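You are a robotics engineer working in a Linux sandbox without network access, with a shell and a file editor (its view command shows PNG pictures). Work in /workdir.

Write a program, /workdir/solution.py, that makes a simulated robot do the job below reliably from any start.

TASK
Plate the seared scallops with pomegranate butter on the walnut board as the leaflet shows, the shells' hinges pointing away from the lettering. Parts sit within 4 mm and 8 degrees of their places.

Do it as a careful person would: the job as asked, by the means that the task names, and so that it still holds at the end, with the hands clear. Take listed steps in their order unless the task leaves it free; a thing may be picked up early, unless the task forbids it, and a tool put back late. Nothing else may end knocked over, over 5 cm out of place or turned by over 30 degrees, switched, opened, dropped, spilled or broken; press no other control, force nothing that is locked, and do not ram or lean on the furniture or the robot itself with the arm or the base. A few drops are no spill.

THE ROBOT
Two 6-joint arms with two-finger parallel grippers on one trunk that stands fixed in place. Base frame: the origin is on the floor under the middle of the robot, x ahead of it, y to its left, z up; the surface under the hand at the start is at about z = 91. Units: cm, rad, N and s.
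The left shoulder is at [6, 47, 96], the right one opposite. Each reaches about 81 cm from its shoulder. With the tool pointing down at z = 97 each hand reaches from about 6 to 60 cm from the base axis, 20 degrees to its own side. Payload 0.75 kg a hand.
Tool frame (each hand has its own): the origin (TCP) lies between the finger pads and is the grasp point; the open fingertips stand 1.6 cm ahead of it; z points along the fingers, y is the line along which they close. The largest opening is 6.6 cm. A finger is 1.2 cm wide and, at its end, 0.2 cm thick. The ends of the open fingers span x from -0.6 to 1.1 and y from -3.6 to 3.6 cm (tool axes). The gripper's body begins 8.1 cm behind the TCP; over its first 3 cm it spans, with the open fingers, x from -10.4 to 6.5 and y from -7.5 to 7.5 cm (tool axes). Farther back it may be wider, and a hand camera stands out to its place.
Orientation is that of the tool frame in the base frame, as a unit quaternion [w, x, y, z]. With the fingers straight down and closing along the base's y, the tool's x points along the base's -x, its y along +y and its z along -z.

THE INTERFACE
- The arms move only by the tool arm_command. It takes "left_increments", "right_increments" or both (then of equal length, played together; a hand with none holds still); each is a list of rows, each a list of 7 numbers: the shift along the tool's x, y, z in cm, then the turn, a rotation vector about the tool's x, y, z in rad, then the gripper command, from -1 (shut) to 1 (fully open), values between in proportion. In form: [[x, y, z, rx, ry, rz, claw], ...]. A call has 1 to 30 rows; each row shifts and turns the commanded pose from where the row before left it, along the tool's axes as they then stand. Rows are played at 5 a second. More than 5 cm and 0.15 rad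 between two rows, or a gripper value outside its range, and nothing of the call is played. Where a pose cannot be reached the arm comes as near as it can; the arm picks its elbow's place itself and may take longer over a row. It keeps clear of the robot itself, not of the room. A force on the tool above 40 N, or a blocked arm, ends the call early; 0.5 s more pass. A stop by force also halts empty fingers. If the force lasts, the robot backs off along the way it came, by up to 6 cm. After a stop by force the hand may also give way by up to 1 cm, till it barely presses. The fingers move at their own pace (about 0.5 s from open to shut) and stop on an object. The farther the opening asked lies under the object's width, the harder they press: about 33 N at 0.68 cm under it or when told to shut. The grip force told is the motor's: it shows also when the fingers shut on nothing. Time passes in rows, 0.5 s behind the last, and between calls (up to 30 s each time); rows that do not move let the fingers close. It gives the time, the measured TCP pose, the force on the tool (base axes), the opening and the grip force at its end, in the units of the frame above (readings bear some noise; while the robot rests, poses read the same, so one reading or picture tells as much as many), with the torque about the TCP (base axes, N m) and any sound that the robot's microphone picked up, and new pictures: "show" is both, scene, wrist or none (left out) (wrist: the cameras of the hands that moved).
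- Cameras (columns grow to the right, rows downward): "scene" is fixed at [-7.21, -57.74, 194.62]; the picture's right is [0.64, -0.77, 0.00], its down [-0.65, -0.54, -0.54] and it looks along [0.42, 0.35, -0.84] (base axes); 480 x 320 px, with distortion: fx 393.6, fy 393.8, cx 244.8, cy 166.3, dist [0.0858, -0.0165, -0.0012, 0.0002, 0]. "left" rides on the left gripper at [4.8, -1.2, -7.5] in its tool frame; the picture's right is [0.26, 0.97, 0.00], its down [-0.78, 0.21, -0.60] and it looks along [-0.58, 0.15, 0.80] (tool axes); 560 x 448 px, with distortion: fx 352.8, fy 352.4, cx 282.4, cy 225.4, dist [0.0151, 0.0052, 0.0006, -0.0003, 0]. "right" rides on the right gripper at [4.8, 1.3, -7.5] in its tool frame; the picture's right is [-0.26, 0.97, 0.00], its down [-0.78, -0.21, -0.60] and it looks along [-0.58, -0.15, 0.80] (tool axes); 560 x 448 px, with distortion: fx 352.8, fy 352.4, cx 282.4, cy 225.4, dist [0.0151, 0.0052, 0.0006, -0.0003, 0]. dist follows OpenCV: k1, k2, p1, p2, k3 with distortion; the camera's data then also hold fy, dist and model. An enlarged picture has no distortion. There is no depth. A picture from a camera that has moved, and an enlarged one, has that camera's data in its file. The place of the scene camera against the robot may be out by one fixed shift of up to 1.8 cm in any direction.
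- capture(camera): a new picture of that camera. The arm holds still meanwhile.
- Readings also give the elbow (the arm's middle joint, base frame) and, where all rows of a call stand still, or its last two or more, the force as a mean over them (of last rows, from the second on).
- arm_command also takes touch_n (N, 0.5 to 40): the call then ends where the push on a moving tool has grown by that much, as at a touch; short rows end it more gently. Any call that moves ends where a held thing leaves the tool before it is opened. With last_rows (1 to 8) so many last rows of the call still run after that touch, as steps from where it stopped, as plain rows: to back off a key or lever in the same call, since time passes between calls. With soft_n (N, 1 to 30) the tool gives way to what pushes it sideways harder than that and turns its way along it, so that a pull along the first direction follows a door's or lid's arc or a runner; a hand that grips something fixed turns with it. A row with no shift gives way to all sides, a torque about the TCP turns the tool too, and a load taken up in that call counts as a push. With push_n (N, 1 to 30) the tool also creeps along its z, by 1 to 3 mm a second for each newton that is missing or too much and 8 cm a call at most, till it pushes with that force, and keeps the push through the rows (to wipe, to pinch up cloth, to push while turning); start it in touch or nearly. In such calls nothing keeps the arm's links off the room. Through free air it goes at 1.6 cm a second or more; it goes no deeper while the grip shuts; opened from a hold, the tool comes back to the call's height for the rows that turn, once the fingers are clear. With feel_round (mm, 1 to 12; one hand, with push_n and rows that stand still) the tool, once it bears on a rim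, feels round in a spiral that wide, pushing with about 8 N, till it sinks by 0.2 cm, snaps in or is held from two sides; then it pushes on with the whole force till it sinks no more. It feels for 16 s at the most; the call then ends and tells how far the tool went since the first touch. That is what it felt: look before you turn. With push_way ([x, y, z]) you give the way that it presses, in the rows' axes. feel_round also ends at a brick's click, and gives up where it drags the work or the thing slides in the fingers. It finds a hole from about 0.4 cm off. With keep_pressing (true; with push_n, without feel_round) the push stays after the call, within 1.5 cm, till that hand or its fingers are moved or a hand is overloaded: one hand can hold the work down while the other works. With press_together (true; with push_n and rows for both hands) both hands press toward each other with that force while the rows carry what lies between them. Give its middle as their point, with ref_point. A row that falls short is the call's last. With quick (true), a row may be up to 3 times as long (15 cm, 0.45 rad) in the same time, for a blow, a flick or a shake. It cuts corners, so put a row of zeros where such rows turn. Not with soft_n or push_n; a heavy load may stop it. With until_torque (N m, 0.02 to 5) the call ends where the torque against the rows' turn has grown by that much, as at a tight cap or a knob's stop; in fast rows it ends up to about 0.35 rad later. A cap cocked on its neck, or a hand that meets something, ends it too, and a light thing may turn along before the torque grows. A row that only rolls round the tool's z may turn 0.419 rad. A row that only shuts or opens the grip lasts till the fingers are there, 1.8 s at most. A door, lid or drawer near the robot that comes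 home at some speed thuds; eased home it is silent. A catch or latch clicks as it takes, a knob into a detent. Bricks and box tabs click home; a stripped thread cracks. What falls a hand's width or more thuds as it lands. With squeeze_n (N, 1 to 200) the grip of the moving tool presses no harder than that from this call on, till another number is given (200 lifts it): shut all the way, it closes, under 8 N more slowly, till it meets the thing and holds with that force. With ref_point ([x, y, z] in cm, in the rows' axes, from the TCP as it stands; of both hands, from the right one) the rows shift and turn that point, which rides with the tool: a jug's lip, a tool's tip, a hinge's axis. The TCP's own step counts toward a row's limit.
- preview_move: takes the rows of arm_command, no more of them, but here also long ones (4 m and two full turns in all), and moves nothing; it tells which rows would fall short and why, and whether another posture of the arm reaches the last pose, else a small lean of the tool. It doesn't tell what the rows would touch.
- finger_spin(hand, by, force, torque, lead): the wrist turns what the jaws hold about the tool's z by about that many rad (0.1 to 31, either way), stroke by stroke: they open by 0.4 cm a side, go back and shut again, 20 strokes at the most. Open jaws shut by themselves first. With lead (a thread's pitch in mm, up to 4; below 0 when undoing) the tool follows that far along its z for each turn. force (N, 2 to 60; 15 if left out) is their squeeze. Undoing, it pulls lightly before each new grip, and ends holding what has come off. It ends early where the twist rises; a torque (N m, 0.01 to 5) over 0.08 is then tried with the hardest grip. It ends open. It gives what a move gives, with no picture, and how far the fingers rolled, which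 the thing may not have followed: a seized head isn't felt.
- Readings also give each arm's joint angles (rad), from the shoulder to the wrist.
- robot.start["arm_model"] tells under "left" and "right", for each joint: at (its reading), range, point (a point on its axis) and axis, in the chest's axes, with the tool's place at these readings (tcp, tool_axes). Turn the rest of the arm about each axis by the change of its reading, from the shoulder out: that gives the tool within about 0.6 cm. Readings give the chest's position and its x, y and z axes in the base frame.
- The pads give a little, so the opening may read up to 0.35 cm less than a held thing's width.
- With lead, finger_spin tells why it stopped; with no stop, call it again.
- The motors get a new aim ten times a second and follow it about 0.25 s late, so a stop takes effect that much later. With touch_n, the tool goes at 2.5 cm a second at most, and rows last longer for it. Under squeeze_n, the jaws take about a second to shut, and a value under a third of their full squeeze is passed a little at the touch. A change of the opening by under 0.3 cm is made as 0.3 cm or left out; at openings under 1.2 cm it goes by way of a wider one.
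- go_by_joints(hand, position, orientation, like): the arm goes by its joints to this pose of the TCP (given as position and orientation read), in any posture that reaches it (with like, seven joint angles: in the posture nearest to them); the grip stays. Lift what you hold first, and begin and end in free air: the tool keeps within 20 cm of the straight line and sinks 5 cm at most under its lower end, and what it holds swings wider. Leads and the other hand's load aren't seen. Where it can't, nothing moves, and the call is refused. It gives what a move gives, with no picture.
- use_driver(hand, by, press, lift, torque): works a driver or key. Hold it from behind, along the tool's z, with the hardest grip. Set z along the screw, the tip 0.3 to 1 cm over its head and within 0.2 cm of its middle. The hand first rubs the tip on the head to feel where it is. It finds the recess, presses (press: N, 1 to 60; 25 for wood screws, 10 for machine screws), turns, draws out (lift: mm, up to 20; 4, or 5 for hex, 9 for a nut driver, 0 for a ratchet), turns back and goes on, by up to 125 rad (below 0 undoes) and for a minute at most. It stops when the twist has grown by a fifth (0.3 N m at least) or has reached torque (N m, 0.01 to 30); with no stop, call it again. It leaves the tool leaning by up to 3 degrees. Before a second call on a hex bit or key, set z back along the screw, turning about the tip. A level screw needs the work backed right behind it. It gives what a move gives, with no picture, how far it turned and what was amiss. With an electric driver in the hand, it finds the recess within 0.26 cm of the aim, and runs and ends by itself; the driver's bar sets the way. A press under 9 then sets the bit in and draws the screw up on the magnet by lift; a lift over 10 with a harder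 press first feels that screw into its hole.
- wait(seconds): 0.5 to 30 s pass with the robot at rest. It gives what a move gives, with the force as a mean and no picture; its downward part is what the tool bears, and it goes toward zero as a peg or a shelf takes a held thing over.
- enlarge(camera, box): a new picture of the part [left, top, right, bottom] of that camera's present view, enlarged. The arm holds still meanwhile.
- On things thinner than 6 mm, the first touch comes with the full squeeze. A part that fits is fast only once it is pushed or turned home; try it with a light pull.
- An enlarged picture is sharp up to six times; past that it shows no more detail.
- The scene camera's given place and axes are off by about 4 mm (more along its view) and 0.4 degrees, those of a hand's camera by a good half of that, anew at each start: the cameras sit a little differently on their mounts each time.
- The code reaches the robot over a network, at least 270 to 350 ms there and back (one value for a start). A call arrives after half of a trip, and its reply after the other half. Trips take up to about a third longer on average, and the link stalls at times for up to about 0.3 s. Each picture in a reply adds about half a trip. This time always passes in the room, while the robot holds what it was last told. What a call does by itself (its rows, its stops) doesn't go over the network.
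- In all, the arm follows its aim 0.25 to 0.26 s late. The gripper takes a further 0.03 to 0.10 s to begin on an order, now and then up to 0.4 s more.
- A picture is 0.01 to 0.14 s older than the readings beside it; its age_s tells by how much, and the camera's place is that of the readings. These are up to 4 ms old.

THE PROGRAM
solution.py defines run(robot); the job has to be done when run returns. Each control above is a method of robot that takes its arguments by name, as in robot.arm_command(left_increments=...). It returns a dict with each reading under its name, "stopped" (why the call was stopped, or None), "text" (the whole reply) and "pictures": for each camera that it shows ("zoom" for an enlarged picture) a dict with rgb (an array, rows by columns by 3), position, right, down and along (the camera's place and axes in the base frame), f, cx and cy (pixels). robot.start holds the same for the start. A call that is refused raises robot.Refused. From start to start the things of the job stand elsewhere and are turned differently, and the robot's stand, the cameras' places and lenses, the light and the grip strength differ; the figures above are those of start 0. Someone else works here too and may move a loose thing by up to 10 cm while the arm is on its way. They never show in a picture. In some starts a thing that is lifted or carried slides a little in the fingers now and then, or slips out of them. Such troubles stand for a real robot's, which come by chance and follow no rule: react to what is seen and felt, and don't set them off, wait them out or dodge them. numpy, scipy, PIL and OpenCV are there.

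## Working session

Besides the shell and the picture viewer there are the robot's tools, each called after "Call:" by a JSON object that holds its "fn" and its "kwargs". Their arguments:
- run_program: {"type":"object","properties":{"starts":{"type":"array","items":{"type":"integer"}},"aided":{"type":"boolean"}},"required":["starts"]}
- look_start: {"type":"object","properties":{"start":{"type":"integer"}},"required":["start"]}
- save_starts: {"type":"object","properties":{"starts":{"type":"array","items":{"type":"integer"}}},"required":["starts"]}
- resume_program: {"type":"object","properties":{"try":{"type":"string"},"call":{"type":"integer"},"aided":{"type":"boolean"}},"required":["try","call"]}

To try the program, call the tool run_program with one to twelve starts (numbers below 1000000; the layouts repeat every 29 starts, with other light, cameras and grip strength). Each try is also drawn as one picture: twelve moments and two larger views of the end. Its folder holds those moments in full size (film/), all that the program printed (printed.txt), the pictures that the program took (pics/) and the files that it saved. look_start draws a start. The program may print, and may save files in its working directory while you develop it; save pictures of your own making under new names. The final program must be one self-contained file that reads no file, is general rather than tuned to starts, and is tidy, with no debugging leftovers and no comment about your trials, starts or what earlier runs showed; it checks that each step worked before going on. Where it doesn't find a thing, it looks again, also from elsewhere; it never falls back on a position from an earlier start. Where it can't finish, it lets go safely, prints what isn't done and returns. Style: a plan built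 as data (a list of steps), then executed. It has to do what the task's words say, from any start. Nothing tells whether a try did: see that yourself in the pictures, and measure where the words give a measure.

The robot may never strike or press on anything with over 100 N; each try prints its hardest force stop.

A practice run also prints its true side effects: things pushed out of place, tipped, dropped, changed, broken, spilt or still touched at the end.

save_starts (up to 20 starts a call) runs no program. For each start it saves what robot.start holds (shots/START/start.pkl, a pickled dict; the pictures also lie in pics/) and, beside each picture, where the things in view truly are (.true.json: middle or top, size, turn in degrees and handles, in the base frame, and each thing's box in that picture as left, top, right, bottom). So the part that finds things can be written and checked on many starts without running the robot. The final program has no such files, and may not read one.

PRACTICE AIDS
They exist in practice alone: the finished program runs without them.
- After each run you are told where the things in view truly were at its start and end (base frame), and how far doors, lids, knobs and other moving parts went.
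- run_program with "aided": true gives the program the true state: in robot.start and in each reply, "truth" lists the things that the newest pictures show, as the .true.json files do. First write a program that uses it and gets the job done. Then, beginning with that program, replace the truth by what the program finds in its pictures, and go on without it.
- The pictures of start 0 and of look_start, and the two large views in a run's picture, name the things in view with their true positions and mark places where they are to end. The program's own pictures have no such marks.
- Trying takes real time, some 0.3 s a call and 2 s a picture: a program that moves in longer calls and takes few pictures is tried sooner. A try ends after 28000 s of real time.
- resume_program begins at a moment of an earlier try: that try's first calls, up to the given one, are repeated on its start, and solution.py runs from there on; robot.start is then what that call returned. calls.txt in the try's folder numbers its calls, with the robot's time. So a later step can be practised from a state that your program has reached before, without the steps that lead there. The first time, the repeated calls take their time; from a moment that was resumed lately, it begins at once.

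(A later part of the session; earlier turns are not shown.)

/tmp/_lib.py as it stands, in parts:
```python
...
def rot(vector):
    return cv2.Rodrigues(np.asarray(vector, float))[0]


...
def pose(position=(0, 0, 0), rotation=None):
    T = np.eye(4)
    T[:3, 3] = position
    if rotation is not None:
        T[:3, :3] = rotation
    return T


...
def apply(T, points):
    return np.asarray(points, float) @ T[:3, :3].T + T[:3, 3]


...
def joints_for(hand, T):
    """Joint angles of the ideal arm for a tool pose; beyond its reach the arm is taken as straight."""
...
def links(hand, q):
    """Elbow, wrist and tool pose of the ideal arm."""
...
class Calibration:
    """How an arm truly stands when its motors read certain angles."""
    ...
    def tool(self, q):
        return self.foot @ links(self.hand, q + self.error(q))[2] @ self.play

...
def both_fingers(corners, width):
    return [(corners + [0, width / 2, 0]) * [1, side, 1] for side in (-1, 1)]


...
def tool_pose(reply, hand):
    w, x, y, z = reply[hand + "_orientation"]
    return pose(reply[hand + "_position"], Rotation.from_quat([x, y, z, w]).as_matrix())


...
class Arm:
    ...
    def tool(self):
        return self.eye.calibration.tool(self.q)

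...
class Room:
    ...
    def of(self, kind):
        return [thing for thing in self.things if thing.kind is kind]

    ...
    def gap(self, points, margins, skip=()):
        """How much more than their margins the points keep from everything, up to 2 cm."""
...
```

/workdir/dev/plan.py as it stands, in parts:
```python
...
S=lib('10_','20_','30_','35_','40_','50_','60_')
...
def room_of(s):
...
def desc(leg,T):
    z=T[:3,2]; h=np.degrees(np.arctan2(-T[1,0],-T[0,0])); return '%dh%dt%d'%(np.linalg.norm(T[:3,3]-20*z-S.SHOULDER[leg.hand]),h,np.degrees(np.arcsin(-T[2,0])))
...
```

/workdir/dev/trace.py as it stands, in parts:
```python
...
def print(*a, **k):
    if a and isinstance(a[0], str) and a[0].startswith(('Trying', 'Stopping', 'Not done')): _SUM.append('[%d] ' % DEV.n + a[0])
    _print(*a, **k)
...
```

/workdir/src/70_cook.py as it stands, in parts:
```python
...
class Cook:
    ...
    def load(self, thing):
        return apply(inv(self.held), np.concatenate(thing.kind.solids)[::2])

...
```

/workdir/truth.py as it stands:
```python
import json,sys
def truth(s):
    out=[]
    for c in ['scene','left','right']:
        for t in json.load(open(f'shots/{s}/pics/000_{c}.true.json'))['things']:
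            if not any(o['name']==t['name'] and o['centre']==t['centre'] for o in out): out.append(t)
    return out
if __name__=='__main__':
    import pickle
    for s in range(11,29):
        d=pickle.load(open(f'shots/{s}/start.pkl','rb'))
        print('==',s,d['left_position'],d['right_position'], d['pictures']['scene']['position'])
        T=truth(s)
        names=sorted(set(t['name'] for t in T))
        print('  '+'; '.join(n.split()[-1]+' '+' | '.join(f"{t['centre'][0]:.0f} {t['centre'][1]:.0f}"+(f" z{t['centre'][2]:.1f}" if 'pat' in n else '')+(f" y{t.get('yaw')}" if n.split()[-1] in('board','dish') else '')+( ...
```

Call:
{"fn": "run_program", "kwargs": {"starts": [32,36,40,49]}}

```text
start 32: the program ran to its end; ended at 1833 s after 720 calls; force stops 0; side effects: none; picture: runs/020_start32/film.png
truly, at the start (base frame, cm): walnut serving board middle [48.0, 6.9, 92.0], turned -90.0 degrees; shell dish middle [46.7, 36.2, 92.2], turned -100.0 degrees; seared king scallop middle [33.0, 20.3, 92.7], turned -86.0 degrees; pomegranate butter pat middle [36.4, -11.1, 92.3], turned -165.0 degrees; shell dish middle [32.2, 31.9, 92.2], turned 15.0 degrees; seared king scallop middle [33.6, 13.1, 92.7], turned -16.0 degrees; pomegranate butter pat middle [29.2, -10.1, 91.6], turned 161.0 degrees; shell dish middle [39.9, 48.9, 92.2], turned 56.0 degrees; seared king scallop middle [34.1, 5.9, 92.7], turned 54.0 degrees; pomegranate butter pat middle [51.8, -25.9, 91.6], turned 92.0 degrees; pomegranate jelly cup middle [48.9, -17.1, 92.8], turned 144.0 degrees; lemon half middle [41.5, -21.6, 92.5], turned -85.0 degrees; butter slate middle [35.5, -9.3, 91.3], turned -90.0 degrees; steel resting tray middle [33.6, 13.1, 91.4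], turned -86.0 degrees; leaflet middle [45.4, -50.0, 104.3], turned -90.0 degrees; measuring jug middle [67.5, -26.0, 98.2], turned 20.0 degrees
truly, at the end (base frame, cm): walnut serving board middle [48.0, 6.9, 92.0], turned -90.0 degrees; shell dish middle [49.0, 3.8, 93.6], turned -90.0 degrees; seared king scallop middle [48.7, 3.8, 94.8], turned -102.0 degrees; pomegranate butter pat middle [48.8, 12.5, 96.7], turned -139.0 degrees; shell dish middle [49.1, 21.1, 93.6], turned -88.0 degrees; seared king scallop middle [48.8, 12.5, 94.8], turned -8.0 degrees; pomegranate butter pat middle [48.5, 3.7, 96.7], turned -180.0 degrees; shell dish middle [48.9, 12.4, 93.6], turned -88.0 degrees; seared king scallop middle [48.7, 21.1, 94.8], turned 71.0 degrees; pomegranate butter pat middle [48.6, 21.3, 96.7], turned -35.0 degrees; pomegranate jelly cup middle [50.1, -3.7, 94.2], turned -171.0 degrees; lemon half middle [45.7, -8.6, 93.9], turned -41.0 degrees; leaflet middle [45.4, -50.0, 104.3], turned -90.0 degrees; butter slate middle [35.5, -9.3, 91.3], turned -90.0 degrees
truly, parts that move: pepper mill head turns from 0 (shut) to 360 (open) degrees: -0 at the start, -0 to -0 on the way, -0 at the end; salt mill head turns from 0 (shut) to 360 (open) degrees: 0 at the start, 0 to 0 on the way, 0 at the end; steel roll-top box lid turns from 0 (shut) to 78 (open) degrees: -0 at the start, -0 to -0 on the way, -0 at the end
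e 0.99 n 195 like 0.30
    fit159 inspect shell at [49.01 11.91 92.4 ] d [-0. -0.  0.] r [-0.   0.   0.1] tilt 0.0 share 0.98 n 195 like 0.30
    fit160 inspect scallop at [49.23 11.94 93.5 ] d [ 0.9 -0.5 -0. ] r [-0.4 -2.7  0. ] tilt 2.7 share 0.75 n 96 like 0.87
    fit161 inspect scallop at [49.14 11.97 93.5 ] d [ 0.   0.1 -0. ] r [-0. -0. -0.] tilt 0.0 share 0.84 n 88 like 0.87
[701] seen shell 2 shell [ 1.7 -0.1 -0. ] tilt 0.0 yaw 2.4
[701] seen shell 2 scallop [ 1.1  1.2 -0. ] tilt 0.0 
[701] seen shell 2 butter pat [ 0.7  1.1 -0. ] tilt 0.0 
    fit162 inspect butter pat at [48.8   3.18 96.1 ] d [-0.2 -0.6  0. ] r [-2.7 -1.5  0. ] tilt 3.1 share 0.82 n 154 like 0.99
    fit163 inspect butter pat at [48.78  3.22 96.1 ] d [ 0.  -0.1  0. ] r [-0. -0. -0.] tilt 0.0 share 0.83 n 154 like 1.00
    fit164 inspect shell at [48.98  3.28 92.46] d [-0.5 -0.1  0.6] r [0.  0.2 0.1] tilt 0.2 share 0.99 n 195 like 0.79
    fit165 inspect shell at [48.99  3.27 92.4 ] d [ 0.1 -0.1  0. ] r [-0. -0.  0.] tilt 0.0 share 0.99 n 195 like 0.79
    fit166 inspect scallop at [49.03  3.25 93.53] d [-0.2 -0.3  0.3] r [-0.3 -1.   0. ] tilt 1.0 share 0.84 n 74 like 0.90
    fit167 inspect scallop at [49.01  3.26 93.5 ] d [ 0.1 -0.1  0. ] r [ 0. -0.  0.] tilt 0.0 share 0.84 n 75 like 0.90
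[706] seen shell 3 shell [ 0.8  0.9 -0. ] tilt 0.0 yaw -0.2
[706] seen shell 3 scallop [ 1.   1.1 -0. ] tilt 0.0 
[706] seen shell 3 butter pat [ 1.4 -1.2 -0. ] tilt 0.0 
    fit168 inspect jelly cup at [50.39 -4.15 92.39] d [ 0.2  0.4 -0.1] r [-0.1 -0.2  0. ] tilt 0.2 share 1.00 n 236 like 0.75
    fit169 inspect jelly cup at [50.38 -4.14 92.4 ] d [-0.1  0.1 -0. ] r [-0. -0.  0.] tilt 0.0 share 1.00 n 236 like 0.75
[711] seen jelly cup jelly cup [-0.3 -0.6 -0. ] tilt 0.0 
    fit170 inspect lemon half at [45.87 -9.07 92.45] d [-0.8 -0.4  0.5] r [-0.7  1.1 -0. ] tilt 1.3 share 0.95 n 126 like 0.96
    fit171 inspect lemon half at [45.93 -9.03 92.4 ] d [0.2 0.1 0. ] r [-0.  0. -0.] tilt 0.0 share 0.93 n 126 like 0.96
[717] seen lemon half lemon half [-0.8 -0.2 -0. ] tilt 0.0 
=== END






























SUMMARY
[60] Trying again: the fingers did not close on the shell.
[149] Trying again: the left arm was stopped: stopped in row 12 (left hand): the held thing left the tool; the commanded pose is now the measured one.
[288] Trying again: the left arm was stopped: stopped in row 7 (left hand): the held thing left the tool; the commanded pose is now the measured one.
real s 839 calls 720

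start 36: the program ran to its end; ended at 1351 s after 489 calls; force stops 1, the hardest at 40 N; side effects: none; picture: runs/020_start36/film.png
truly, at the start (base frame, cm): walnut serving board middle [44.0, 10.9, 92.0], turned -89.0 degrees; shell dish middle [45.8, 36.0, 92.2], turned -77.0 degrees; seared king scallop middle [30.8, 26.6, 92.7], turned -86.0 degrees; pomegranate butter pat middle [29.0, 3.7, 92.3], turned -169.0 degrees; shell dish middle [34.5, 37.0, 92.2], turned -84.0 degrees; seared king scallop middle [31.3, 19.4, 92.7], turned -16.0 degrees; pomegranate butter pat middle [25.0, -10.1, 91.6], turned 175.0 degrees; shell dish middle [35.0, 51.6, 92.2], turned -132.0 degrees; seared king scallop middle [31.8, 12.2, 92.7], turned 54.0 degrees; pomegranate butter pat middle [48.0, -19.6, 91.6], turned 15.0 degrees; pomegranate jelly cup middle [40.1, -12.0, 92.8], turned -90.0 degrees; lemon half middle [28.6, -18.3, 92.5], turned -31.0 degrees; butter slate middle [30.5, -4.3, 91.3], turned -90.0 degrees; steel resting tray middle [31.3, 19.4, 91.4], turned -86.0 degrees; leaflet middle [36.3, -44.8, 104.3], turned -91.0 degrees; measuring jug middle [62.5, -21.0, 98.2], turned 20.0 degrees
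truly, at the end (base frame, cm): walnut serving board middle [44.0, 10.8, 92.0], turned -89.0 degrees; shell dish middle [45.0, 7.7, 93.6], turned -89.0 degrees; seared king scallop middle [44.3, 25.2, 94.8], turned -77.0 degrees; pomegranate butter pat middle [44.4, 16.4, 96.7], turned -151.0 degrees; shell dish middle [44.7, 25.2, 93.6], turned -89.0 degrees; seared king scallop middle [44.5, 16.4, 94.8], turned -6.0 degrees; pomegranate butter pat middle [44.2, 25.2, 96.7], turned 177.0 degrees; shell dish middle [44.8, 16.4, 93.6], turned -90.0 degrees; seared king scallop middle [44.8, 7.6, 94.8], turned 74.0 degrees; pomegranate butter pat middle [44.7, 7.7, 96.7], turned 115.0 degrees; pomegranate jelly cup middle [46.5, 0.3, 94.2], turned -61.0 degrees; lemon half middle [42.1, -4.7, 93.9], turned 25.0 degrees; leaflet middle [33.4, -42.2, 104.3], turned -116.0 degrees; steel resting tray middle [31.3, 19.4, 91.4], turned -86.0 degrees; butter slate middle [30.5, -4.3, 91.3], turned -90.0 degrees
truly, parts that move: salt mill head turns from 0 (shut) to 360 (open) degrees: 0 at the start, 0 to 0 on the way, 0 at the end; pepper mill head turns from 0 (shut) to 360 (open) degrees: -0 at the start, -0 to -0 on the way, -0 at the end; steel roll-top box lid turns from 0 (shut) to 78 (open) degrees: -0 at the start, -0 to -0 on the way, -0 at the end
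[0.  0.1 0. ] r [ 0. -0.  0.] tilt 0.0 share 0.90 n 154 like 1.00
    fit117 inspect shell at [44.18 16.69 92.44] d [-0.3  0.   0.4] r [-0.3  0.2 -0.1] tilt 0.4 share 1.00 n 219 like 0.62
    fit118 inspect shell at [44.19 16.71 92.4 ] d [0. 0. 0.] r [-0. -0.  0.] tilt 0.0 share 1.00 n 217 like 0.62
    fit119 inspect scallop at [44.15 16.66 93.46] d [-0.1  0.6 -0.4] r [-1.1 -0.1  0. ] tilt 1.1 share 0.79 n 86 like 0.85
    fit120 inspect scallop at [44.14 16.69 93.5 ] d [-0.  -0.1 -0. ] r [-0. -0. -0.] tilt 0.0 share 0.81 n 88 like 0.85
[472] seen shell 2 shell [0.5 0.3 0. ] tilt 0.0 yaw -1.4
[472] seen shell 2 scallop [ 0.7 -0.2  0. ] tilt 0.0 
[472] seen shell 2 butter pat [ 0.8 -1.2  0. ] tilt 0.0 
    fit121 inspect butter pat at [44.38  8.09 96.13] d [-0.1  0.5  0.3] r [ 2.8 -1.6 -0. ] tilt 3.2 share 0.86 n 154 like 0.99
    fit122 inspect butter pat at [44.36  8.05 96.1 ] d [0.1 0.  0. ] r [ 0. -0. -0.] tilt 0.0 share 0.86 n 154 like 1.00
    fit123 inspect shell at [44.44  7.97 92.44] d [-0.1  0.3  0.4] r [-0.2  0.1 -0.1] tilt 0.2 share 0.99 n 223 like 0.78
    fit124 inspect shell at [44.45  7.98 92.4 ] d [0.1 0.  0. ] r [-0.  0.  0.] tilt 0.0 share 0.99 n 223 like 0.78
    fit125 inspect scallop at [44.43  7.91 93.49] d [-0.1 -0.1 -0.1] r [-1.3 -0.2  0. ] tilt 1.3 share 0.83 n 78 like 0.81
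    fit126 inspect scallop at [44.41  7.95 93.5 ] d [-0.1 -0.1 -0. ] r [-0. -0.  0.] tilt 0.0 share 0.84 n 83 like 0.81
[476] seen shell 3 shell [0.6 1.  0. ] tilt 0.0 yaw -0.2
[476] seen shell 3 scallop [0.9 0.6 0. ] tilt 0.0 
[476] seen shell 3 butter pat [-0.1  0.1  0. ] tilt 0.0 
    fit127 inspect jelly cup at [46.19  0.63 92.37] d [ 0.3  0.  -0.3] r [-0.1 -0.   0. ] tilt 0.1 share 1.00 n 236 like 0.87
    fit128 inspect jelly cup at [46.18  0.64 92.4 ] d [-0.1  0.  -0. ] r [-0. -0.  0.] tilt 0.0 share 1.00 n 236 like 0.86
[482] seen jelly cup jelly cup [-0.5  0.4  0. ] tilt 0.0 
    fit129 inspect lemon half at [41.76 -4.4  92.49] d [-0.4 -0.   0.9] r [ 0.3  0.2 -0. ] tilt 0.4 share 1.00 n 134 like 0.82
    fit130 inspect lemon half at [41.79 -4.42 92.4 ] d [ 0.2 -0.1  0. ] r [ 0.  0. -0.] tilt 0.0 share 1.00 n 134 like 0.82
[487] seen lemon half lemon half [-0.8 -0.6  0. ] tilt 0.0 
=== END






























SUMMARY
[290] Trying again: the right arm was stopped: stopped in row 9 (right hand): the force on the tool passed its limit at 40 N (the readings are from after the stop); the commanded pose is now the measured one.
real s 645 calls 489

start 40: the program ran to its end; ended at 1145 s after 468 calls; force stops 0; side effects: none; picture: runs/020_start40/film.png
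truly, at the start (base frame, cm): walnut serving board middle [43.5, 1.5, 92.0], turned -90.0 degrees; shell dish middle [46.6, 27.0, 92.2], turned -76.0 degrees; seared king scallop middle [29.7, 18.3, 92.7], turned -84.0 degrees; pomegranate butter pat middle [44.4, -28.2, 91.6], turned -137.0 degrees; shell dish middle [29.0, 33.6, 92.2], turned 118.0 degrees; seared king scallop middle [30.5, 11.2, 92.7], turned -14.0 degrees; pomegranate butter pat middle [28.9, -3.9, 91.6], turned -11.0 degrees; shell dish middle [43.8, 41.1, 92.2], turned 5.0 degrees; seared king scallop middle [31.3, 4.0, 92.7], turned 56.0 degrees; pomegranate butter pat middle [31.3, -13.2, 92.3], turned -115.0 degrees; pomegranate jelly cup middle [42.9, -22.3, 92.8], turned 14.0 degrees; lemon half middle [28.5, -27.6, 92.5], turned 59.0 degrees; steel resting tray middle [30.5, 11.2, 91.4], turned -84.0 degrees; butter slate middle [30.5, -14.3, 91.3], turned -90.0 degrees; leaflet middle [34.6, -54.4, 104.3], turned -93.0 degrees; measuring jug middle [62.5, -31.0, 98.2], turned 20.0 degrees
truly, at the end (base frame, cm): walnut serving board middle [43.5, 1.5, 92.0], turned -90.0 degrees; shell dish middle [44.3, -1.5, 93.6], turned -90.0 degrees; seared king scallop middle [44.2, 15.8, 94.8], turned -76.0 degrees; pomegranate butter pat middle [44.1, -1.7, 96.7], turned -57.0 degrees; shell dish middle [44.3, 7.2, 93.6], turned -89.0 degrees; seared king scallop middle [44.0, 7.2, 94.8], turned -5.0 degrees; pomegranate butter pat middle [44.1, 15.8, 96.7], turned 24.0 degrees; shell dish middle [44.4, 15.7, 93.6], turned -91.0 degrees; seared king scallop middle [44.1, -1.5, 94.8], turned 46.0 degrees; pomegranate butter pat middle [44.1, 7.2, 96.7], turned -97.0 degrees; pomegranate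 jelly cup middle [45.7, -9.1, 94.2], turned 51.0 degrees; lemon half middle [41.3, -14.0, 93.9], turned 67.0 degrees; leaflet middle [36.3, -54.3, 104.3], turned -97.0 degrees; butter slate middle [30.5, -14.3, 91.3], turned -90.0 degrees
truly, parts that move: salt mill head turns from 0 (shut) to 360 (open) degrees: 0 at the start, 0 to 0 on the way, 0 at the end; pepper mill head turns from 0 (shut) to 360 (open) degrees: -0 at the start, -0 to -0 on the way, -0 at the end; steel roll-top box lid turns from 0 (shut) to 78 (open) degrees: -0 at the start, -0 to -0 on the way, -0 at the end
] tilt 0.0 
    fit116 inspect butter pat at [44.47  6.48 96.17] d [-0.5 -0.1  0.7] r [ 1.1  0.2 -0. ] tilt 1.1 share 0.87 n 154 like 0.99
    fit117 inspect butter pat at [44.49  6.47 96.1 ] d [0.1 0.1 0. ] r [ 0. -0. -0.] tilt 0.0 share 0.84 n 154 like 0.99
    fit118 inspect shell at [44.39  6.52 92.43] d [-0.4  0.   0.3] r [-0.1  0.4 -0.1] tilt 0.4 share 1.00 n 221 like 0.43
    fit119 inspect shell at [44.4   6.53 92.4 ] d [0. 0. 0.] r [-0.  0. -0.] tilt 0.0 share 1.00 n 220 like 0.43
    fit120 inspect scallop at [44.43  6.46 93.43] d [-0.6  0.1 -0.7] r [-0.5 -0.4 -0. ] tilt 0.6 share 0.81 n 94 like 0.90
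    fit121 inspect scallop at [44.41  6.47 93.5 ] d [-0.1 -0.1 -0. ] r [-0.  0. -0.] tilt 0.0 share 0.79 n 86 like 0.90
[450] seen shell 2 shell [-1.2 -0.9  0. ] tilt 0.0 yaw 1.2
[450] seen shell 2 scallop [-0.6 -0.8 -0. ] tilt 0.0 
[450] seen shell 2 butter pat [-0.6 -0.   0. ] tilt 0.0 
    fit122 inspect butter pat at [44.38 -2.4  96.12] d [ 0.5 -0.3  0.2] r [-3.3 -1.6  0. ] tilt 3.7 share 0.82 n 154 like 0.98
    fit123 inspect butter pat at [44.33 -2.34 96.1 ] d [-0.2 -0.   0. ] r [-0.  0. -0.] tilt 0.0 share 0.82 n 154 like 0.99
    fit124 inspect shell at [44.33 -2.16 92.41] d [ 0.2 -0.   0.1] r [-0.2  0.2  0. ] tilt 0.3 share 0.99 n 203 like 0.54
    fit125 inspect shell at [44.34 -2.15 92.4 ] d [ 0. -0.  0.] r [-0.   0.   0.1] tilt 0.0 share 0.99 n 203 like 0.54
    fit126 inspect scallop at [44.37 -2.15 93.5 ] d [ 0.1 -0.1  0. ] r [-0.5  1.  -0. ] tilt 1.1 share 0.80 n 74 like 0.95
    fit127 inspect scallop at [44.4  -2.13 93.5 ] d [-0.1  0.  -0. ] r [-0.  0.  0.] tilt 0.0 share 0.77 n 74 like 0.94
[456] seen shell 3 shell [-1.5 -0.4  0. ] tilt 0.0 yaw -0.1
[456] seen shell 3 scallop [-1.7  0.2 -0. ] tilt 0.0 
[456] seen shell 3 butter pat [ 0.4 -0.5  0. ] tilt 0.0 
    fit128 inspect jelly cup at [45.84 -9.79 92.34] d [-0.2 -0.2 -0.6] r [-0.4  0.4  0. ] tilt 0.6 share 0.97 n 236 like 0.83
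    fit129 inspect jelly cup at [45.86 -9.78 92.4 ] d [-0. -0. -0.] r [-0.  0.  0.] tilt 0.0 share 0.97 n 236 like 0.83
[462] seen jelly cup jelly cup [-0.4 -0.3 -0. ] tilt 0.0 
    fit130 inspect lemon half at [ 41.41 -14.56  92.47] d [0.2 0.9 0.7] r [ 0.7  0.2 -0. ] tilt 0.8 share 1.00 n 134 like 0.96
    fit131 inspect lemon half at [ 41.43 -14.61  92.4 ] d [ 0.1 -0.2  0. ] r [ 0.  0. -0.] tilt 0.0 share 1.00 n 134 like 0.96
[466] seen lemon half lemon half [-1.4 -0.1  0. ] tilt 0.0 
=== END






























SUMMARY

real s 530 calls 468

start 49: the program ran to its end; ended at 1185 s after 455 calls; force stops 0; side effects: none; picture: runs/020_start49/film.png
truly, at the start (base frame, cm): walnut serving board middle [45.2, 18.1, 92.0], turned -91.0 degrees; shell dish middle [42.7, 47.6, 92.2], turned 65.0 degrees; seared king scallop middle [30.0, 30.0, 92.7], turned -81.0 degrees; pomegranate butter pat middle [37.0, -14.8, 91.6], turned 70.0 degrees; shell dish middle [29.7, 45.4, 92.2], turned 154.0 degrees; seared king scallop middle [31.2, 22.9, 92.7], turned -11.0 degrees; pomegranate butter pat middle [25.3, -1.7, 91.6], turned -19.0 degrees; shell dish middle [37.0, 65.0, 92.2], turned 70.0 degrees; seared king scallop middle [32.3, 15.8, 92.7], turned 59.0 degrees; pomegranate butter pat middle [35.2, 4.1, 92.0], turned -55.0 degrees; pomegranate jelly cup middle [31.0, -14.7, 92.8], turned 85.0 degrees; lemon half middle [42.6, -6.8, 92.5], turned -48.0 degrees; butter slate middle [31.4, -0.7, 91.3], turned -88.0 degrees; steel resting tray middle [31.2, 22.9, 91.4], turned -81.0 degrees; leaflet middle [35.3, -40.4, 104.3], turned -92.0 degrees; measuring jug middle [62.5, -16.0, 98.2], turned 20.0 degrees
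truly, at the end (base frame, cm): walnut serving board middle [45.1, 18.1, 92.0], turned -91.0 degrees; shell dish middle [46.0, 32.5, 93.6], turned -91.0 degrees; seared king scallop middle [45.7, 15.0, 94.8], turned -46.0 degrees; pomegranate butter pat middle [45.7, 15.0, 96.7], turned 124.0 degrees; shell dish middle [45.9, 23.8, 93.6], turned -92.0 degrees; seared king scallop middle [45.8, 23.8, 94.8], turned 33.0 degrees; pomegranate butter pat middle [45.8, 23.7, 96.7], turned 25.0 degrees; shell dish middle [45.8, 15.1, 93.6], turned -91.0 degrees; seared king scallop middle [46.0, 32.5, 94.8], turned 113.0 degrees; pomegranate butter pat middle [45.8, 32.5, 96.7], turned -27.0 degrees; pomegranate jelly cup middle [47.1, 7.6, 94.2], turned 136.0 degrees; lemon half middle [42.8, 2.6, 93.9], turned -5.0 degrees; leaflet middle [35.3, -40.4, 104.3], turned -92.0 degrees; steel resting tray middle [31.2, 22.9, 91.4], turned -81.0 degrees
truly, parts that move: salt mill head turns from 0 (shut) to 360 (open) degrees: 0 at the start, 0 to 0 on the way, 0 at the end; pepper mill head turns from 0 (shut) to 360 (open) degrees: -0 at the start, -0 to -0 on the way, -0 at the end
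 pat at [45.67 23.58 96.17] d [-0.  -0.7  0.7] r [-2.3 -2.4 -0. ] tilt 3.3 share 0.91 n 154 like 0.99
    fit114 inspect butter pat at [45.63 23.62 96.1 ] d [ 0. -0.  0.] r [-0. -0. -0.] tilt 0.0 share 0.88 n 154 like 1.00
    fit115 inspect shell at [45.46 23.7  92.41] d [-0.4 -0.4  0.1] r [-0.6  0.1  0. ] tilt 0.6 share 0.99 n 210 like 0.58
    fit116 inspect shell at [45.46 23.72 92.4 ] d [-0. -0.  0.] r [-0.   0.   0.1] tilt 0.0 share 0.99 n 210 like 0.58
    fit117 inspect scallop at [45.6  23.71 93.47] d [-0.3 -0.2 -0.3] r [0.3 0.6 0. ] tilt 0.7 share 0.78 n 102 like 0.86
    fit118 inspect scallop at [45.62 23.7  93.5 ] d [-0.  0. -0.] r [-0. -0.  0.] tilt 0.0 share 0.78 n 101 like 0.86
[441] seen shell 2 shell [-0.3 -1.   0. ] tilt 0.0 yaw -0.8
[441] seen shell 2 scallop [-0.1  0.6  0. ] tilt 0.0 
[441] seen shell 2 butter pat [0.7 0.6 0. ] tilt 0.0 
    fit119 inspect butter pat at [45.49 14.87 96.23] d [-0.1 -1.   1.3] r [-3.9 -0.2 -0. ] tilt 3.9 share 0.86 n 154 like 0.99
    fit120 inspect butter pat at [45.48 14.94 96.1 ] d [-0. -0.  0.] r [-0. -0. -0.] tilt 0.0 share 0.84 n 154 like 1.00
    fit121 inspect shell at [45.36 15.03 92.45] d [-0.5 -0.4  0.5] r [-0.   0.1  0.2] tilt 0.1 share 0.99 n 211 like 0.32
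    fit122 inspect shell at [45.36 15.03 92.4 ] d [-0. -0.  0.] r [-0.  0.  0.] tilt 0.0 share 0.99 n 211 like 0.32
    fit123 inspect scallop at [45.46 14.83 93.52] d [-0.3 -1.7  0.2] r [-3.8  0.  -0. ] tilt 3.8 share 0.73 n 103 like 0.87
    fit124 inspect scallop at [45.48 14.97 93.5 ] d [ 0.3  0.  -0. ] r [-0. -0. -0.] tilt 0.0 share 0.80 n 104 like 0.87
[445] seen shell 3 shell [-0.6 -0.9  0. ] tilt 0.0 yaw -0.6
[445] seen shell 3 scallop [0.  0.4 0. ] tilt 0.0 
[445] seen shell 3 butter pat [0.4 0.3 0. ] tilt 0.0 
    fit125 inspect jelly cup at [46.95  7.5  92.38] d [ 0.  -0.4 -0.2] r [-0.   0.2  0. ] tilt 0.2 share 0.97 n 236 like 0.95
    fit126 inspect jelly cup at [46.96  7.51 92.4 ] d [ 0.  0. -0.] r [-0.  0.  0.] tilt 0.0 share 0.97 n 236 like 0.95
[449] seen jelly cup jelly cup [-0.6 -0.3  0. ] tilt 0.0 
    fit127 inspect lemon half at [42.68  2.61 92.42] d [ 0.4 -0.4  0.2] r [ 0.1 -0.1  0. ] tilt 0.2 share 1.00 n 134 like 0.92
    fit128 inspect lemon half at [42.68  2.59 92.4 ] d [ 0.  -0.1  0. ] r [ 0. -0.  0.] tilt 0.0 share 1.00 n 134 like 0.92
[453] seen lemon half lemon half [-0.8  1.3  0. ] tilt 0.0 
=== END






























SUMMARY
[119] Trying again: the shell is not where it was.
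real s 591 calls 455
```

```bash
cd /workdir && grep -v '^    fit' runs/020_start36/printed.txt | sed -n '/^\[2[5-9][0-9]\]/,/^\[340\]/p' | grep -v seen | head -40; echo; grep -v '^    fit' runs/020_start40/printed.txt | grep -E 'carry|draw|find|Trying'; sed -n 1,60p dev/refit.py
```

```text
[255] carry butter pat left at [28.7  3.9 93.7] span 47 h -72 t 11 -> at [44.2 16.6 98.1] span 49 h -52 t 12
[265]   sink: miss before 0.8 at height 6.5; err [-0.1 -1.   0.7]
[266] fingers 0 -> 2.22 4.6
[278]   sink: miss before 0.3 at height 3.3; err [-0.3  0.5  0.6]
[285] carry butter pat right at [ 47.5 -18.9  93. ] span 50 h -45 t 45 -> at [44.1  7.6 98.1] span 54 h 55 t 45
   [call 290] stopped in row 9 (right hand): the force on the tool passed its limit at 40 N (the readings are from after the stop); the commanded pose is now the measured one []
Trying again: the right arm was stopped: stopped in row 9 (right hand): the force on the tool passed its limit at 40 N (the readings are from after the stop); the commanded pose is now the measured one.
[292] find again butter pat
[309] sized up butter pat [ 47.8 -19.2  91. ] tilt 0.0 yaw -0.0
[309] carry butter pat right at [ 47.5 -18.9  93. ] span 50 h -45 t 45 -> at [44.1  7.6 98.1] span 54 h 55 t 45
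[319]   sink: miss before 0.2 at height 5.4; err [-0.8  1.4  1.1]
[320] fingers 0 -> 2.31 1.8
[335]   sink: miss before 0.3 at height 4.7; err [-0.2  0.6  0.7]
[343] TOUR
[402] sized up jelly cup [ 40.  -11.7  91. ] tilt 0.0 yaw 0.0
[402] carry jelly cup right at [ 39.7 -11.7  95. ] span 43 h 18 t 30 -> at [46.   0.4 96.4] span 54 h 46 t 29
[411]   sink: miss before 0.4 at height 4.3; err [ 0.8 -1.   0.4]
[412] fingers 0 -> 4.26 5.4
[426]   sink: miss before 1.1 at height 4.6; err [-0.3 -0.4 -0.8]
[433] carry lemon half right at [ 28.3 -18.1  94.5] span 36 h 0 t 21 -> at [41.8 -4.6 95.9] span 51 h 55 t 22
[442]   sink: miss before 0.9 at height 5.8; err [ 0.2 -0.2 -1.3]
[443] fingers 0 -> 4.56 2.3
[454]   sink: miss before 0.4 at height 7.8; err [-0.6  0.3  0.1]
[461] REVIEW
=== END
















[51] carry shell left at [44.5 43.6 93.8] span 43 h -85 t -14 -> at [48.2 15.1 95.2] span 52 h 179 t -15
[76] carry shell left at [26.5 31.4 94. ] span 34 h -152 t 21 -> at [48.5  6.3 95.4] span 56 h 0 t 22
[103] draw out [47.1 26.2 91. ]
[127] carry shell left at [49. 27. 94.] span 39 h 14 t 44 -> at [48.6 -2.4 95.4] span 58 h 0 t 45
[154] carry scallop left at [30.4 17.8 94.4] span 38 h -44 t 11 -> at [44.7 15.  96.5] span 50 h -36 t 12
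[182] carry scallop left at [31.  10.6 94.4] span 43 h -53 t 11 -> at [44.5  6.4 96.5] span 55 h -45 t 12
[215] carry scallop right at [31.6  3.4 94.4] span 51 h 62 t 21 -> at [44.3 -2.3 96.5] span 54 h 53 t 22
[249] carry scallop right at [44.4 -2.1 96.5] span 55 h 53 t 22 -> at [44.3 -2.3 96.5] span 54 h 53 t 22
[287] carry butter pat left at [29.2 -4.5 93. ] span 54 h -72 t 11 -> at [44.7 15.1 98.1] span 50 h -36 t 12
[317] carry butter pat left at [ 31.2 -13.4  93.8] span 54 h -62 t 38 -> at [44.2  6.7 98.2] span 46 h -45 t 38
[345] carry butter pat right at [ 44.  -28.5  92.9] span 45 h 116 t -15 -> at [43.8 -2.4 98. ] span 58 h -162 t -14
[376] carry jelly cup right at [ 42.9 -23.   94.9] span 44 h 0 t 12 -> at [46.  -9.8 96.3] span 54 h 35 t 12
[408] carry lemon half right at [ 28.5 -27.5  94.3] span 38 h 71 t -15 -> at [ 41.5 -14.2  95.7] span 55 h 80 t -14
import sys; sys.path.insert(0,'/workdir/dev')
from data import *
class Rec:
    def __init__(s,S,run):
        s.S=S; s.L=pickle.load(open(run+'/log.pkl','rb')); s.F={f['n']:f for f in pickle.load(open(run+'/fits.pkl','rb'))}; s.kinds={k.name:k for k in S.KINDS}
    def view(s,call,hand,eye):
        S=s.S; r=dict(s.L[call][2]); p=dict(r['pictures'][hand]); p['rgb']=cv2.imdecode(np.frombuffer(p['png'],np.uint8),1)
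        j=call
        while hand+'_width' not in s.L[j][2] or s.L[j][0]=='capture': j-=1
        e=S.Eye.__new__(S.Eye); e.hand=hand; e.mount,e.seat,v,e.counter=eye; e.calibration=S.Calibration(hand,v)
        return S.View(e,{**s.L[j][2],'pictures':{hand:p}})
    def args(s,n):
        f=s.F[n]; return s.kinds[f['kind']],f['guess'],[s.view(c,h,f['eyes'][h]) for c,h in f['views']],f['spread'],[s.S.Thing(s.kinds[k],T) for k,T in f['others']],*f['rest']
    def truth(s,n):
        out=[]
        for c,h in s.F[n]['views']: out+=s.L[c][2].get('truth',[])
        return out
```

View /workdir/runs/020_start36/film.png

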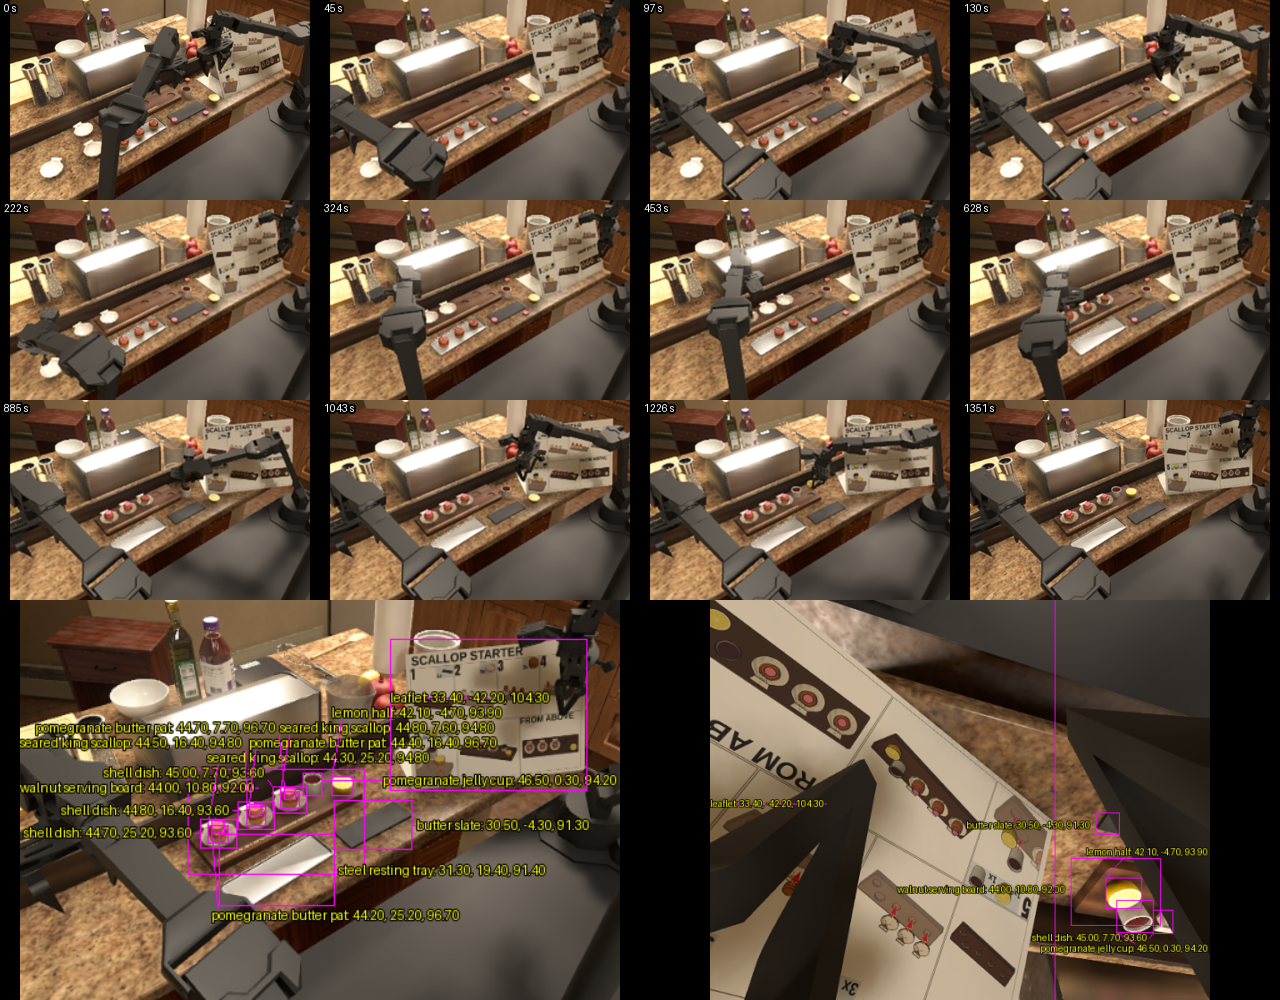

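```bash
cd /workdir && cat > dev/replay.py <<'E'
"""replay.py run: least gaps of each call's path to the leaflet and rail at their true start poses"""
import sys,pickle; sys.path.insert(0,'/workdir/dev')
from plan import *
run=sys.argv[1]; s=int(run.split('start')[1])%29; lim=float(sys.argv[2]) if len(sys.argv)>2 else 0.5
L=pickle.load(open(run+'/log.pkl','rb')); F=pickle.load(open(run+'/fits.pkl','rb')); cal={}
for f in F:
    for h,e in f['eyes'].items(): cal.setdefault(h,S.Calibration(h,e[2]))
R=room_of(s); keep=R.of(S.LEAFLET)+R.of(S.RAIL); print([t.pose[:3,3] for t in keep],[f['pose'][:3,3] for f in F[:1]])
def parts(hand,tool,op):
    f=np.concatenate(S.both_fingers(S.FINGER,op)); e,w,_=S.links(hand,S.joints_for(hand,tool)); B=S.BODY
    bar=B[(abs(B[:,0])<=3.01)&(B[:,2]<=-8.09)]; mot=B[B[:,0]<-3.01]; cam=B[B[:,0]>3.01]
    return dict(fin=(S.apply(tool,f),0),bar=(S.apply(tool,bar),0),mot=(S.apply(tool,mot),0),cam=(S.apply(tool,cam),0),
      hand=(np.linspace(S.apply(tool,[0,0,-13]),w,4),4.5),fore=(np.linspace(w,e,9),4.5))
last={h:S.joints_for(h,S.tool_pose(L[0][2],h)) for h in S.HANDS}
for n,(name,k,r) in enumerate(L):
    if name!='arm_command': continue
    h='left' if 'left_increments' in k else 'right'; rows=np.array(k[h+'_increments']); q=S.joints_for(h,S.tool_pose(r,h))
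    T=S.links(h,last[h])[2]; path=[]
    for row in rows: T=T@S.pose(row[:3],S.rot(row[3:6])); path.append(S.joints_for(h,T))
    worst={}
    for i,p in enumerate(path+[q]):
        for nm,(pts,m) in parts(h,cal[h].tool(p),r[h+'_width']).items():
            for o in keep:
                R.things=[o]; g=R.gap(pts,np.full(len(pts),m))
                if g<lim: worst[nm+'/'+o.kind.name[:4]]=min(worst.get(nm+'/'+o.kind.name[:4],(9,0)),(round(float(g),1),i))
    if worst: print(n,h[0],'rows',len(rows),worst,'end',cal[h].tool(q)[:3,3].round(1),desc(types.SimpleNamespace(hand=h),cal[h].tool(q)),'F',np.round(r[h+'_wrist_force']),r['stopped'] and 'STOP')
    last[h]=q
E
python3 dev/replay.py runs/020_start36 1.0 | head -20; python3 dev/replay.py runs/020_start40 1.0; python3 dev/replay.py runs/020_start32 1.0; python3 dev/replay.py runs/020_start49 1.0
```

```text
[array([ 27.02, -23.63,  91.  ]), array([ 51.3 , -23.63,  91.  ])] [array([ 51.15, -23.4 ,  91.  ])]
289 r rows 30 {'fin/leaf': (-0.3, 27)} end [ 42.1 -24.9 116.6] 49h-58t37 F [-6. -7. -5.] None
290 r rows 10 {'fin/leaf': (-0.3, 0), 'mot/leaf': (-0.3, 6), 'bar/leaf': (0.6, 6)} end [ 45.5 -18.5 112. ] 51h-61t42 F [-3. -3. -1.] STOP
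292 r rows 12 {'fin/leaf': (0.5, 5)} end [ 42.5 -22.9 123. ] 51h-71t34 F [5. 5. 2.] None
311 r rows 10 {'mot/leaf': (-0.2, 6), 'bar/leaf': (0.6, 6)} end [ 46.8 -19.4 106.7] 50h-60t41 F [0. 1. 4.] None
312 r rows 5 {'mot/leaf': (-0.3, 2), 'bar/leaf': (0.4, 3)} end [ 47.  -19.4 105. ] 50h-58t41 F [-1. -1.  3.] None
313 r rows 6 {'bar/leaf': (0.9, 0), 'mot/leaf': (-0.2, 0)} end [ 47.1 -18.3  95.1] 50h-45t45 F [-3.  1. 10.] None
314 r rows 5 {'fin/rail': (0.7, 5)} end [ 47.9 -19.4  94. ] 50h-47t44 F [-3. -3.  2.] None
315 r rows 5 {'fin/rail': (0.8, 0)} end [ 47.7 -19.2  93.7] 50h-46t44 F [-5. -6.  0.] None
316 r rows 5 {'fin/rail': (1.0, 0)} end [ 47.5 -18.9  93.6] 50h-45t43 F [-5. -7. -0.] None
321 r rows 11 {'mot/leaf': (-0.2, 9), 'bar/leaf': (0.5, 8)} end [ 47.1 -19.1 103.7] 50h-56t41 F [ 4.  4. -3.] None
322 r rows 30 {'bar/leaf': (0.9, 0), 'mot/leaf': (0.2, 0)} end [ 43.7   5.7 102.6] 54h48t45 F [ -9. -13.  -4.] None
[array([ 26.06, -32.92,  91.  ]), array([ 51.3 , -32.92,  91.  ])] [array([ 51.14, -33.2 ,  91.  ])]
59 l rows 5 {'fin/rail': (1.0, 2)} end [44.5 43.6 93.9] 43h-85t-14 F [-5.  1.  1.] None
129 l rows 20 {'fin/rail': (0.8, 16)} end [ 48.6  27.2 102. ] 39h24t50 F [0. 1. 3.] None
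130 l rows 5 {'fin/rail': (0.4, 3)} end [ 48.8  27.  100.5] 39h21t49 F [-3.  3.  1.] None
131 l rows 5 {'fin/rail': (0.0, 5)} end [49.  26.7 95.9] 39h16t46 F [-1.  0.  3.] None
133 l rows 5 {'fin/rail': (0.1, 0)} end [48.9 26.9 95.6] 39h16t46 F [-3.  3.  2.] None
134 l rows 5 {'fin/rail': (0.1, 0)} end [48.9 27.  94.5] 39h15t45 F [-6.  4.  0.] None
135 l rows 5 {'fin/rail': (0.2, 0)} end [48.9 27.  94. ] 39h14t45 F [-5.  5.  0.] None
136 l rows 3 {'fin/rail': (0.3, 3)} end [49. 27. 94.] 39h14t45 F [-3.  0.  2.] None
137 l rows 9 {'fin/rail': (0.2, 0)} end [ 48.6  27.4 102.2] 39h24t50 F [ 4. -3. -3.] None
350 r rows 11 {'fin/leaf': (0.1, 6), 'cam/leaf': (-0.3, 6), 'hand/leaf': (0.7, 7), 'bar/leaf': (1.0, 7)} end [ 42.9 -29.  106.5] 45h112t-12 F [-7. -4. -4.] None
351 r rows 5 {'fin/leaf': (0.5, 0), 'bar/leaf': (0.8, 3), 'cam/leaf': (-0.3, 2), 'hand/leaf': (0.9, 0)} end [ 43.2 -28.9 105.4] 45h112t-13 F [-3. -3. -1.] None
352 r rows 6 {'bar/leaf': (0.1, 1), 'cam/leaf': (0.6, 0), 'fore/leaf': (0.9, 6)} end [ 44.2 -28.5  94.3] 45h116t-15 F [-10.  -6.  -3.] None
354 r rows 5 {'fore/leaf': (0.9, 0)} end [ 44.1 -28.5  93.6] 45h116t-15 F [-7. -6. -0.] None
358 r rows 12 {'fore/leaf': (0.9, 1), 'bar/leaf': (0.0, 6), 'cam/leaf': (-0.1, 12)} end [ 43.5 -28.9 104.5] 45h112t-13 F [6. 5. 1.] None
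359 r rows 23 {'bar/leaf': (1.0, 0)} end [ 43.7  -2.8 102.7] 58h-163t-19 F [-12. -15.  -7.] None
[array([ 35.75, -29.  ,  91.  ]), array([ 56.3, -29. ,  91. ])] [array([ 56.38, -29.4 ,  91.  ])]
362 r rows 30 {'fin/leaf': (-0.1, 24), 'cam/leaf': (0.0, 30)} end [ 50.4 -26.3 106.2] 51h114t-27 F [-8. -4. -4.] None
363 r rows 5 {'fin/leaf': (-0.1, 3), 'cam/leaf': (-0.3, 3)} end [ 50.9 -26.  105.2] 51h115t-28 F [-8. -5. -2.] None
364 r rows 6 {'fin/leaf': (0.3, 0), 'cam/leaf': (-0.1, 0), 'bar/leaf': (0.1, 3), 'fin/rail': (0.7, 6)} end [ 51.7 -25.6  94. ] 51h121t-30 F [-9. -7. -1.] None
366 r rows 5 {'fin/rail': (0.7, 0), 'bar/leaf': (1.0, 0), 'bar/rail': (0.9, 3)} end [ 51.6 -25.6  93.8] 51h122t-30 F [0. 1. 2.] None
367 r rows 5 {'fin/rail': (0.7, 0), 'bar/rail': (0.9, 3)} end [ 51.5 -25.7  93.6] 51h122t-30 F [-2. -1.  3.] None
368 r rows 5 {'fin/rail': (0.8, 0), 'bar/rail': (0.8, 5)} end [ 51.5 -25.7  93.4] 51h122t-30 F [1. 1. 2.] None
369 r rows 5 {'fin/leaf': (0.8, 3), 'fin/rail': (0.8, 0), 'bar/rail': (0.7, 2)} end [ 51.4 -25.7  92.8] 51h123t-30 F [-4. -2.  2.] None
370 r rows 3 {'bar/rail': (0.7, 0)} end [ 51.4 -25.7  92.6] 51h123t-30 F [0. 1. 3.] None
371 r rows 12 {'bar/leaf': (0.1, 3), 'cam/leaf': (-0.3, 9), 'fin/leaf': (0.1, 10)} end [ 50.9 -26.2 103.8] 51h116t-28 F [ 2.  2. -5.] None
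372 r rows 30 {'fin/leaf': (-0.2, 0), 'cam/leaf': (-0.3, 0)} end [ 39.1 -10.9 100.5] 52h28t3 F [-8. -8. -3.] None
[array([ 26.39, -19.08,  91.  ]), array([ 51.3 , -19.08,  91.  ])] [array([ 51.23, -19.  ,  91.  ])]
67 l rows 5 {'fin/rail': (0.5, 1)} end [49.4 32.6 97.6] 39h0t33 F [1. 0. 4.] None
69 l rows 5 {'fin/rail': (0.4, 3)} end [49.5 32.4 96.4] 39h0t32 F [-2.  1.  2.] None
70 l rows 5 {'fin/rail': (0.4, 3)} end [49.5 32.4 96.3] 39h0t32 F [-2.  0.  2.] None
71 l rows 5 {'fin/rail': (0.4, 5)} end [49.6 32.3 95.9] 39h0t31 F [-2.  1.  3.] None
72 l rows 5 {'fin/rail': (0.4, 0)} end [49.6 32.4 95.7] 39h0t31 F [-3.  2. -1.] None
73 l rows 3 {'fin/rail': (0.4, 0)} end [49.5 32.5 95.7] 39h0t31 F [-6.  4. -0.] None
74 l rows 8 {'fin/rail': (0.4, 0)} end [ 48.9  32.6 103.7] 39h2t40 F [10. -4.  3.] None
95 l rows 5 {'fin/rail': (0.6, 5)} end [49.4 23.6 97.9] 44h0t32 F [-6.  4. -0.] None
96 l rows 5 {'fin/rail': (0.5, 5)} end [49.4 23.7 97.6] 44h0t32 F [-7.  6. -1.] None
98 l rows 5 {'fin/rail': (0.5, 5)} end [49.4 23.4 96.7] 44h0t31 F [-4.  2.  0.] None
99 l rows 5 {'fin/rail': (0.6, 0)} end [49.4 23.6 96.4] 44h0t30 F [-5.  4. -1.] None
100 l rows 5 {'fin/rail': (0.6, 0)} end [49.4 23.7 96.4] 44h0t30 F [-4.  2.  1.] None
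101 l rows 5 {'fin/rail': (0.6, 0)} end [49.4 23.7 96.3] 44h0t30 F [-5.  3.  0.] None
102 l rows 5 {'fin/rail': (0.5, 5)} end [49.5 23.5 96.3] 44h0t31 F [-0. -1.  2.] None
103 l rows 5 {'fin/rail': (0.5, 5)} end [49.5 23.5 96.3] 44h0t31 F [ 2. -1.  3.] None
104 l rows 5 {'fin/rail': (0.5, 0)} end [49.3 23.6 95.8] 44h0t30 F [-5.  3. -1.] None
105 l rows 5 {'fin/rail': (0.7, 0)} end [49.4 23.6 95.7] 44h0t30 F [-4.  2.  2.] None
106 l rows 3 {'fin/rail': (0.6, 0)} end [49.4 23.6 95.7] 44h0t30 F [-0.  0. -0.] None
107 l rows 8 {'fin/rail': (0.6, 0)} end [ 49.   24.1 103.3] 44h2t37 F [ 6. -4. -2.] None
145 l rows 5 {'fin/rail': (0.9, 3)} end [ 48.8  14.9 101.5] 50h-178t-27 F [-4.  2.  0.] None
146 l rows 5 {'fin/rail': (0.6, 0)} end [48.9 14.9 97.1] 50h179t-23 F [-10.   9.  -3.] None
147 l rows 5 {'fin/rail': (0.5, 5)} end [49.  14.7 97. ] 50h179t-24 F [ 2. -2.  4.] None
148 l rows 5 {'fin/rail': (0.5, 0)} end [48.9 14.8 96.6] 50h179t-24 F [ 1.  0. -0.] None
150 l rows 5 {'fin/rail': (0.6, 0)} end [48.9 14.9 96.3] 50h-179t-23 F [ 1. -1.  4.] None
151 l rows 5 {'fin/rail': (0.6, 0)} end [48.9 14.9 96. ] 50h-179t-23 F [-2.  2.  3.] None
152 l rows 5 {'fin/rail': (0.6, 0)} end [48.9 14.9 95.9] 50h-179t-23 F [-6.  6. -0.] None
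153 l rows 5 {'fin/rail': (0.5, 5)} end [49.  14.9 95.8] 50h-179t-23 F [-7.  5.  0.] None
154 l rows 5 {'fin/rail': (0.5, 0)} end [49.1 14.9 95.8] 50h-179t-23 F [-0. -1.  2.] None
155 l rows 5 {'fin/rail': (0.5, 0)} end [49.  14.8 95.7] 50h179t-23 F [-3.  3.  0.] None
156 l rows 5 {'fin/rail': (0.5, 0)} end [49.  14.8 95.5] 50h179t-23 F [ 1. -0.  3.] None
157 l rows 5 {'fin/rail': (0.5, 0)} end [49.  14.9 95.3] 50h179t-23 F [-2.  3.  2.] None
158 l rows 3 {'fin/rail': (0.5, 3)} end [49.  14.9 95.3] 50h179t-23 F [-3.  3. -1.] None
159 l rows 9 {'fin/rail': (0.5, 0)} end [ 48.6  15.3 102.6] 50h-177t-28 F [ 8. -6. -2.] None
255 r rows 30 {'fin/leaf': (0.9, 25)} end [ 37.  -14.7 103.4] 56h69t-17 F [ -9. -12.  -6.] None
```

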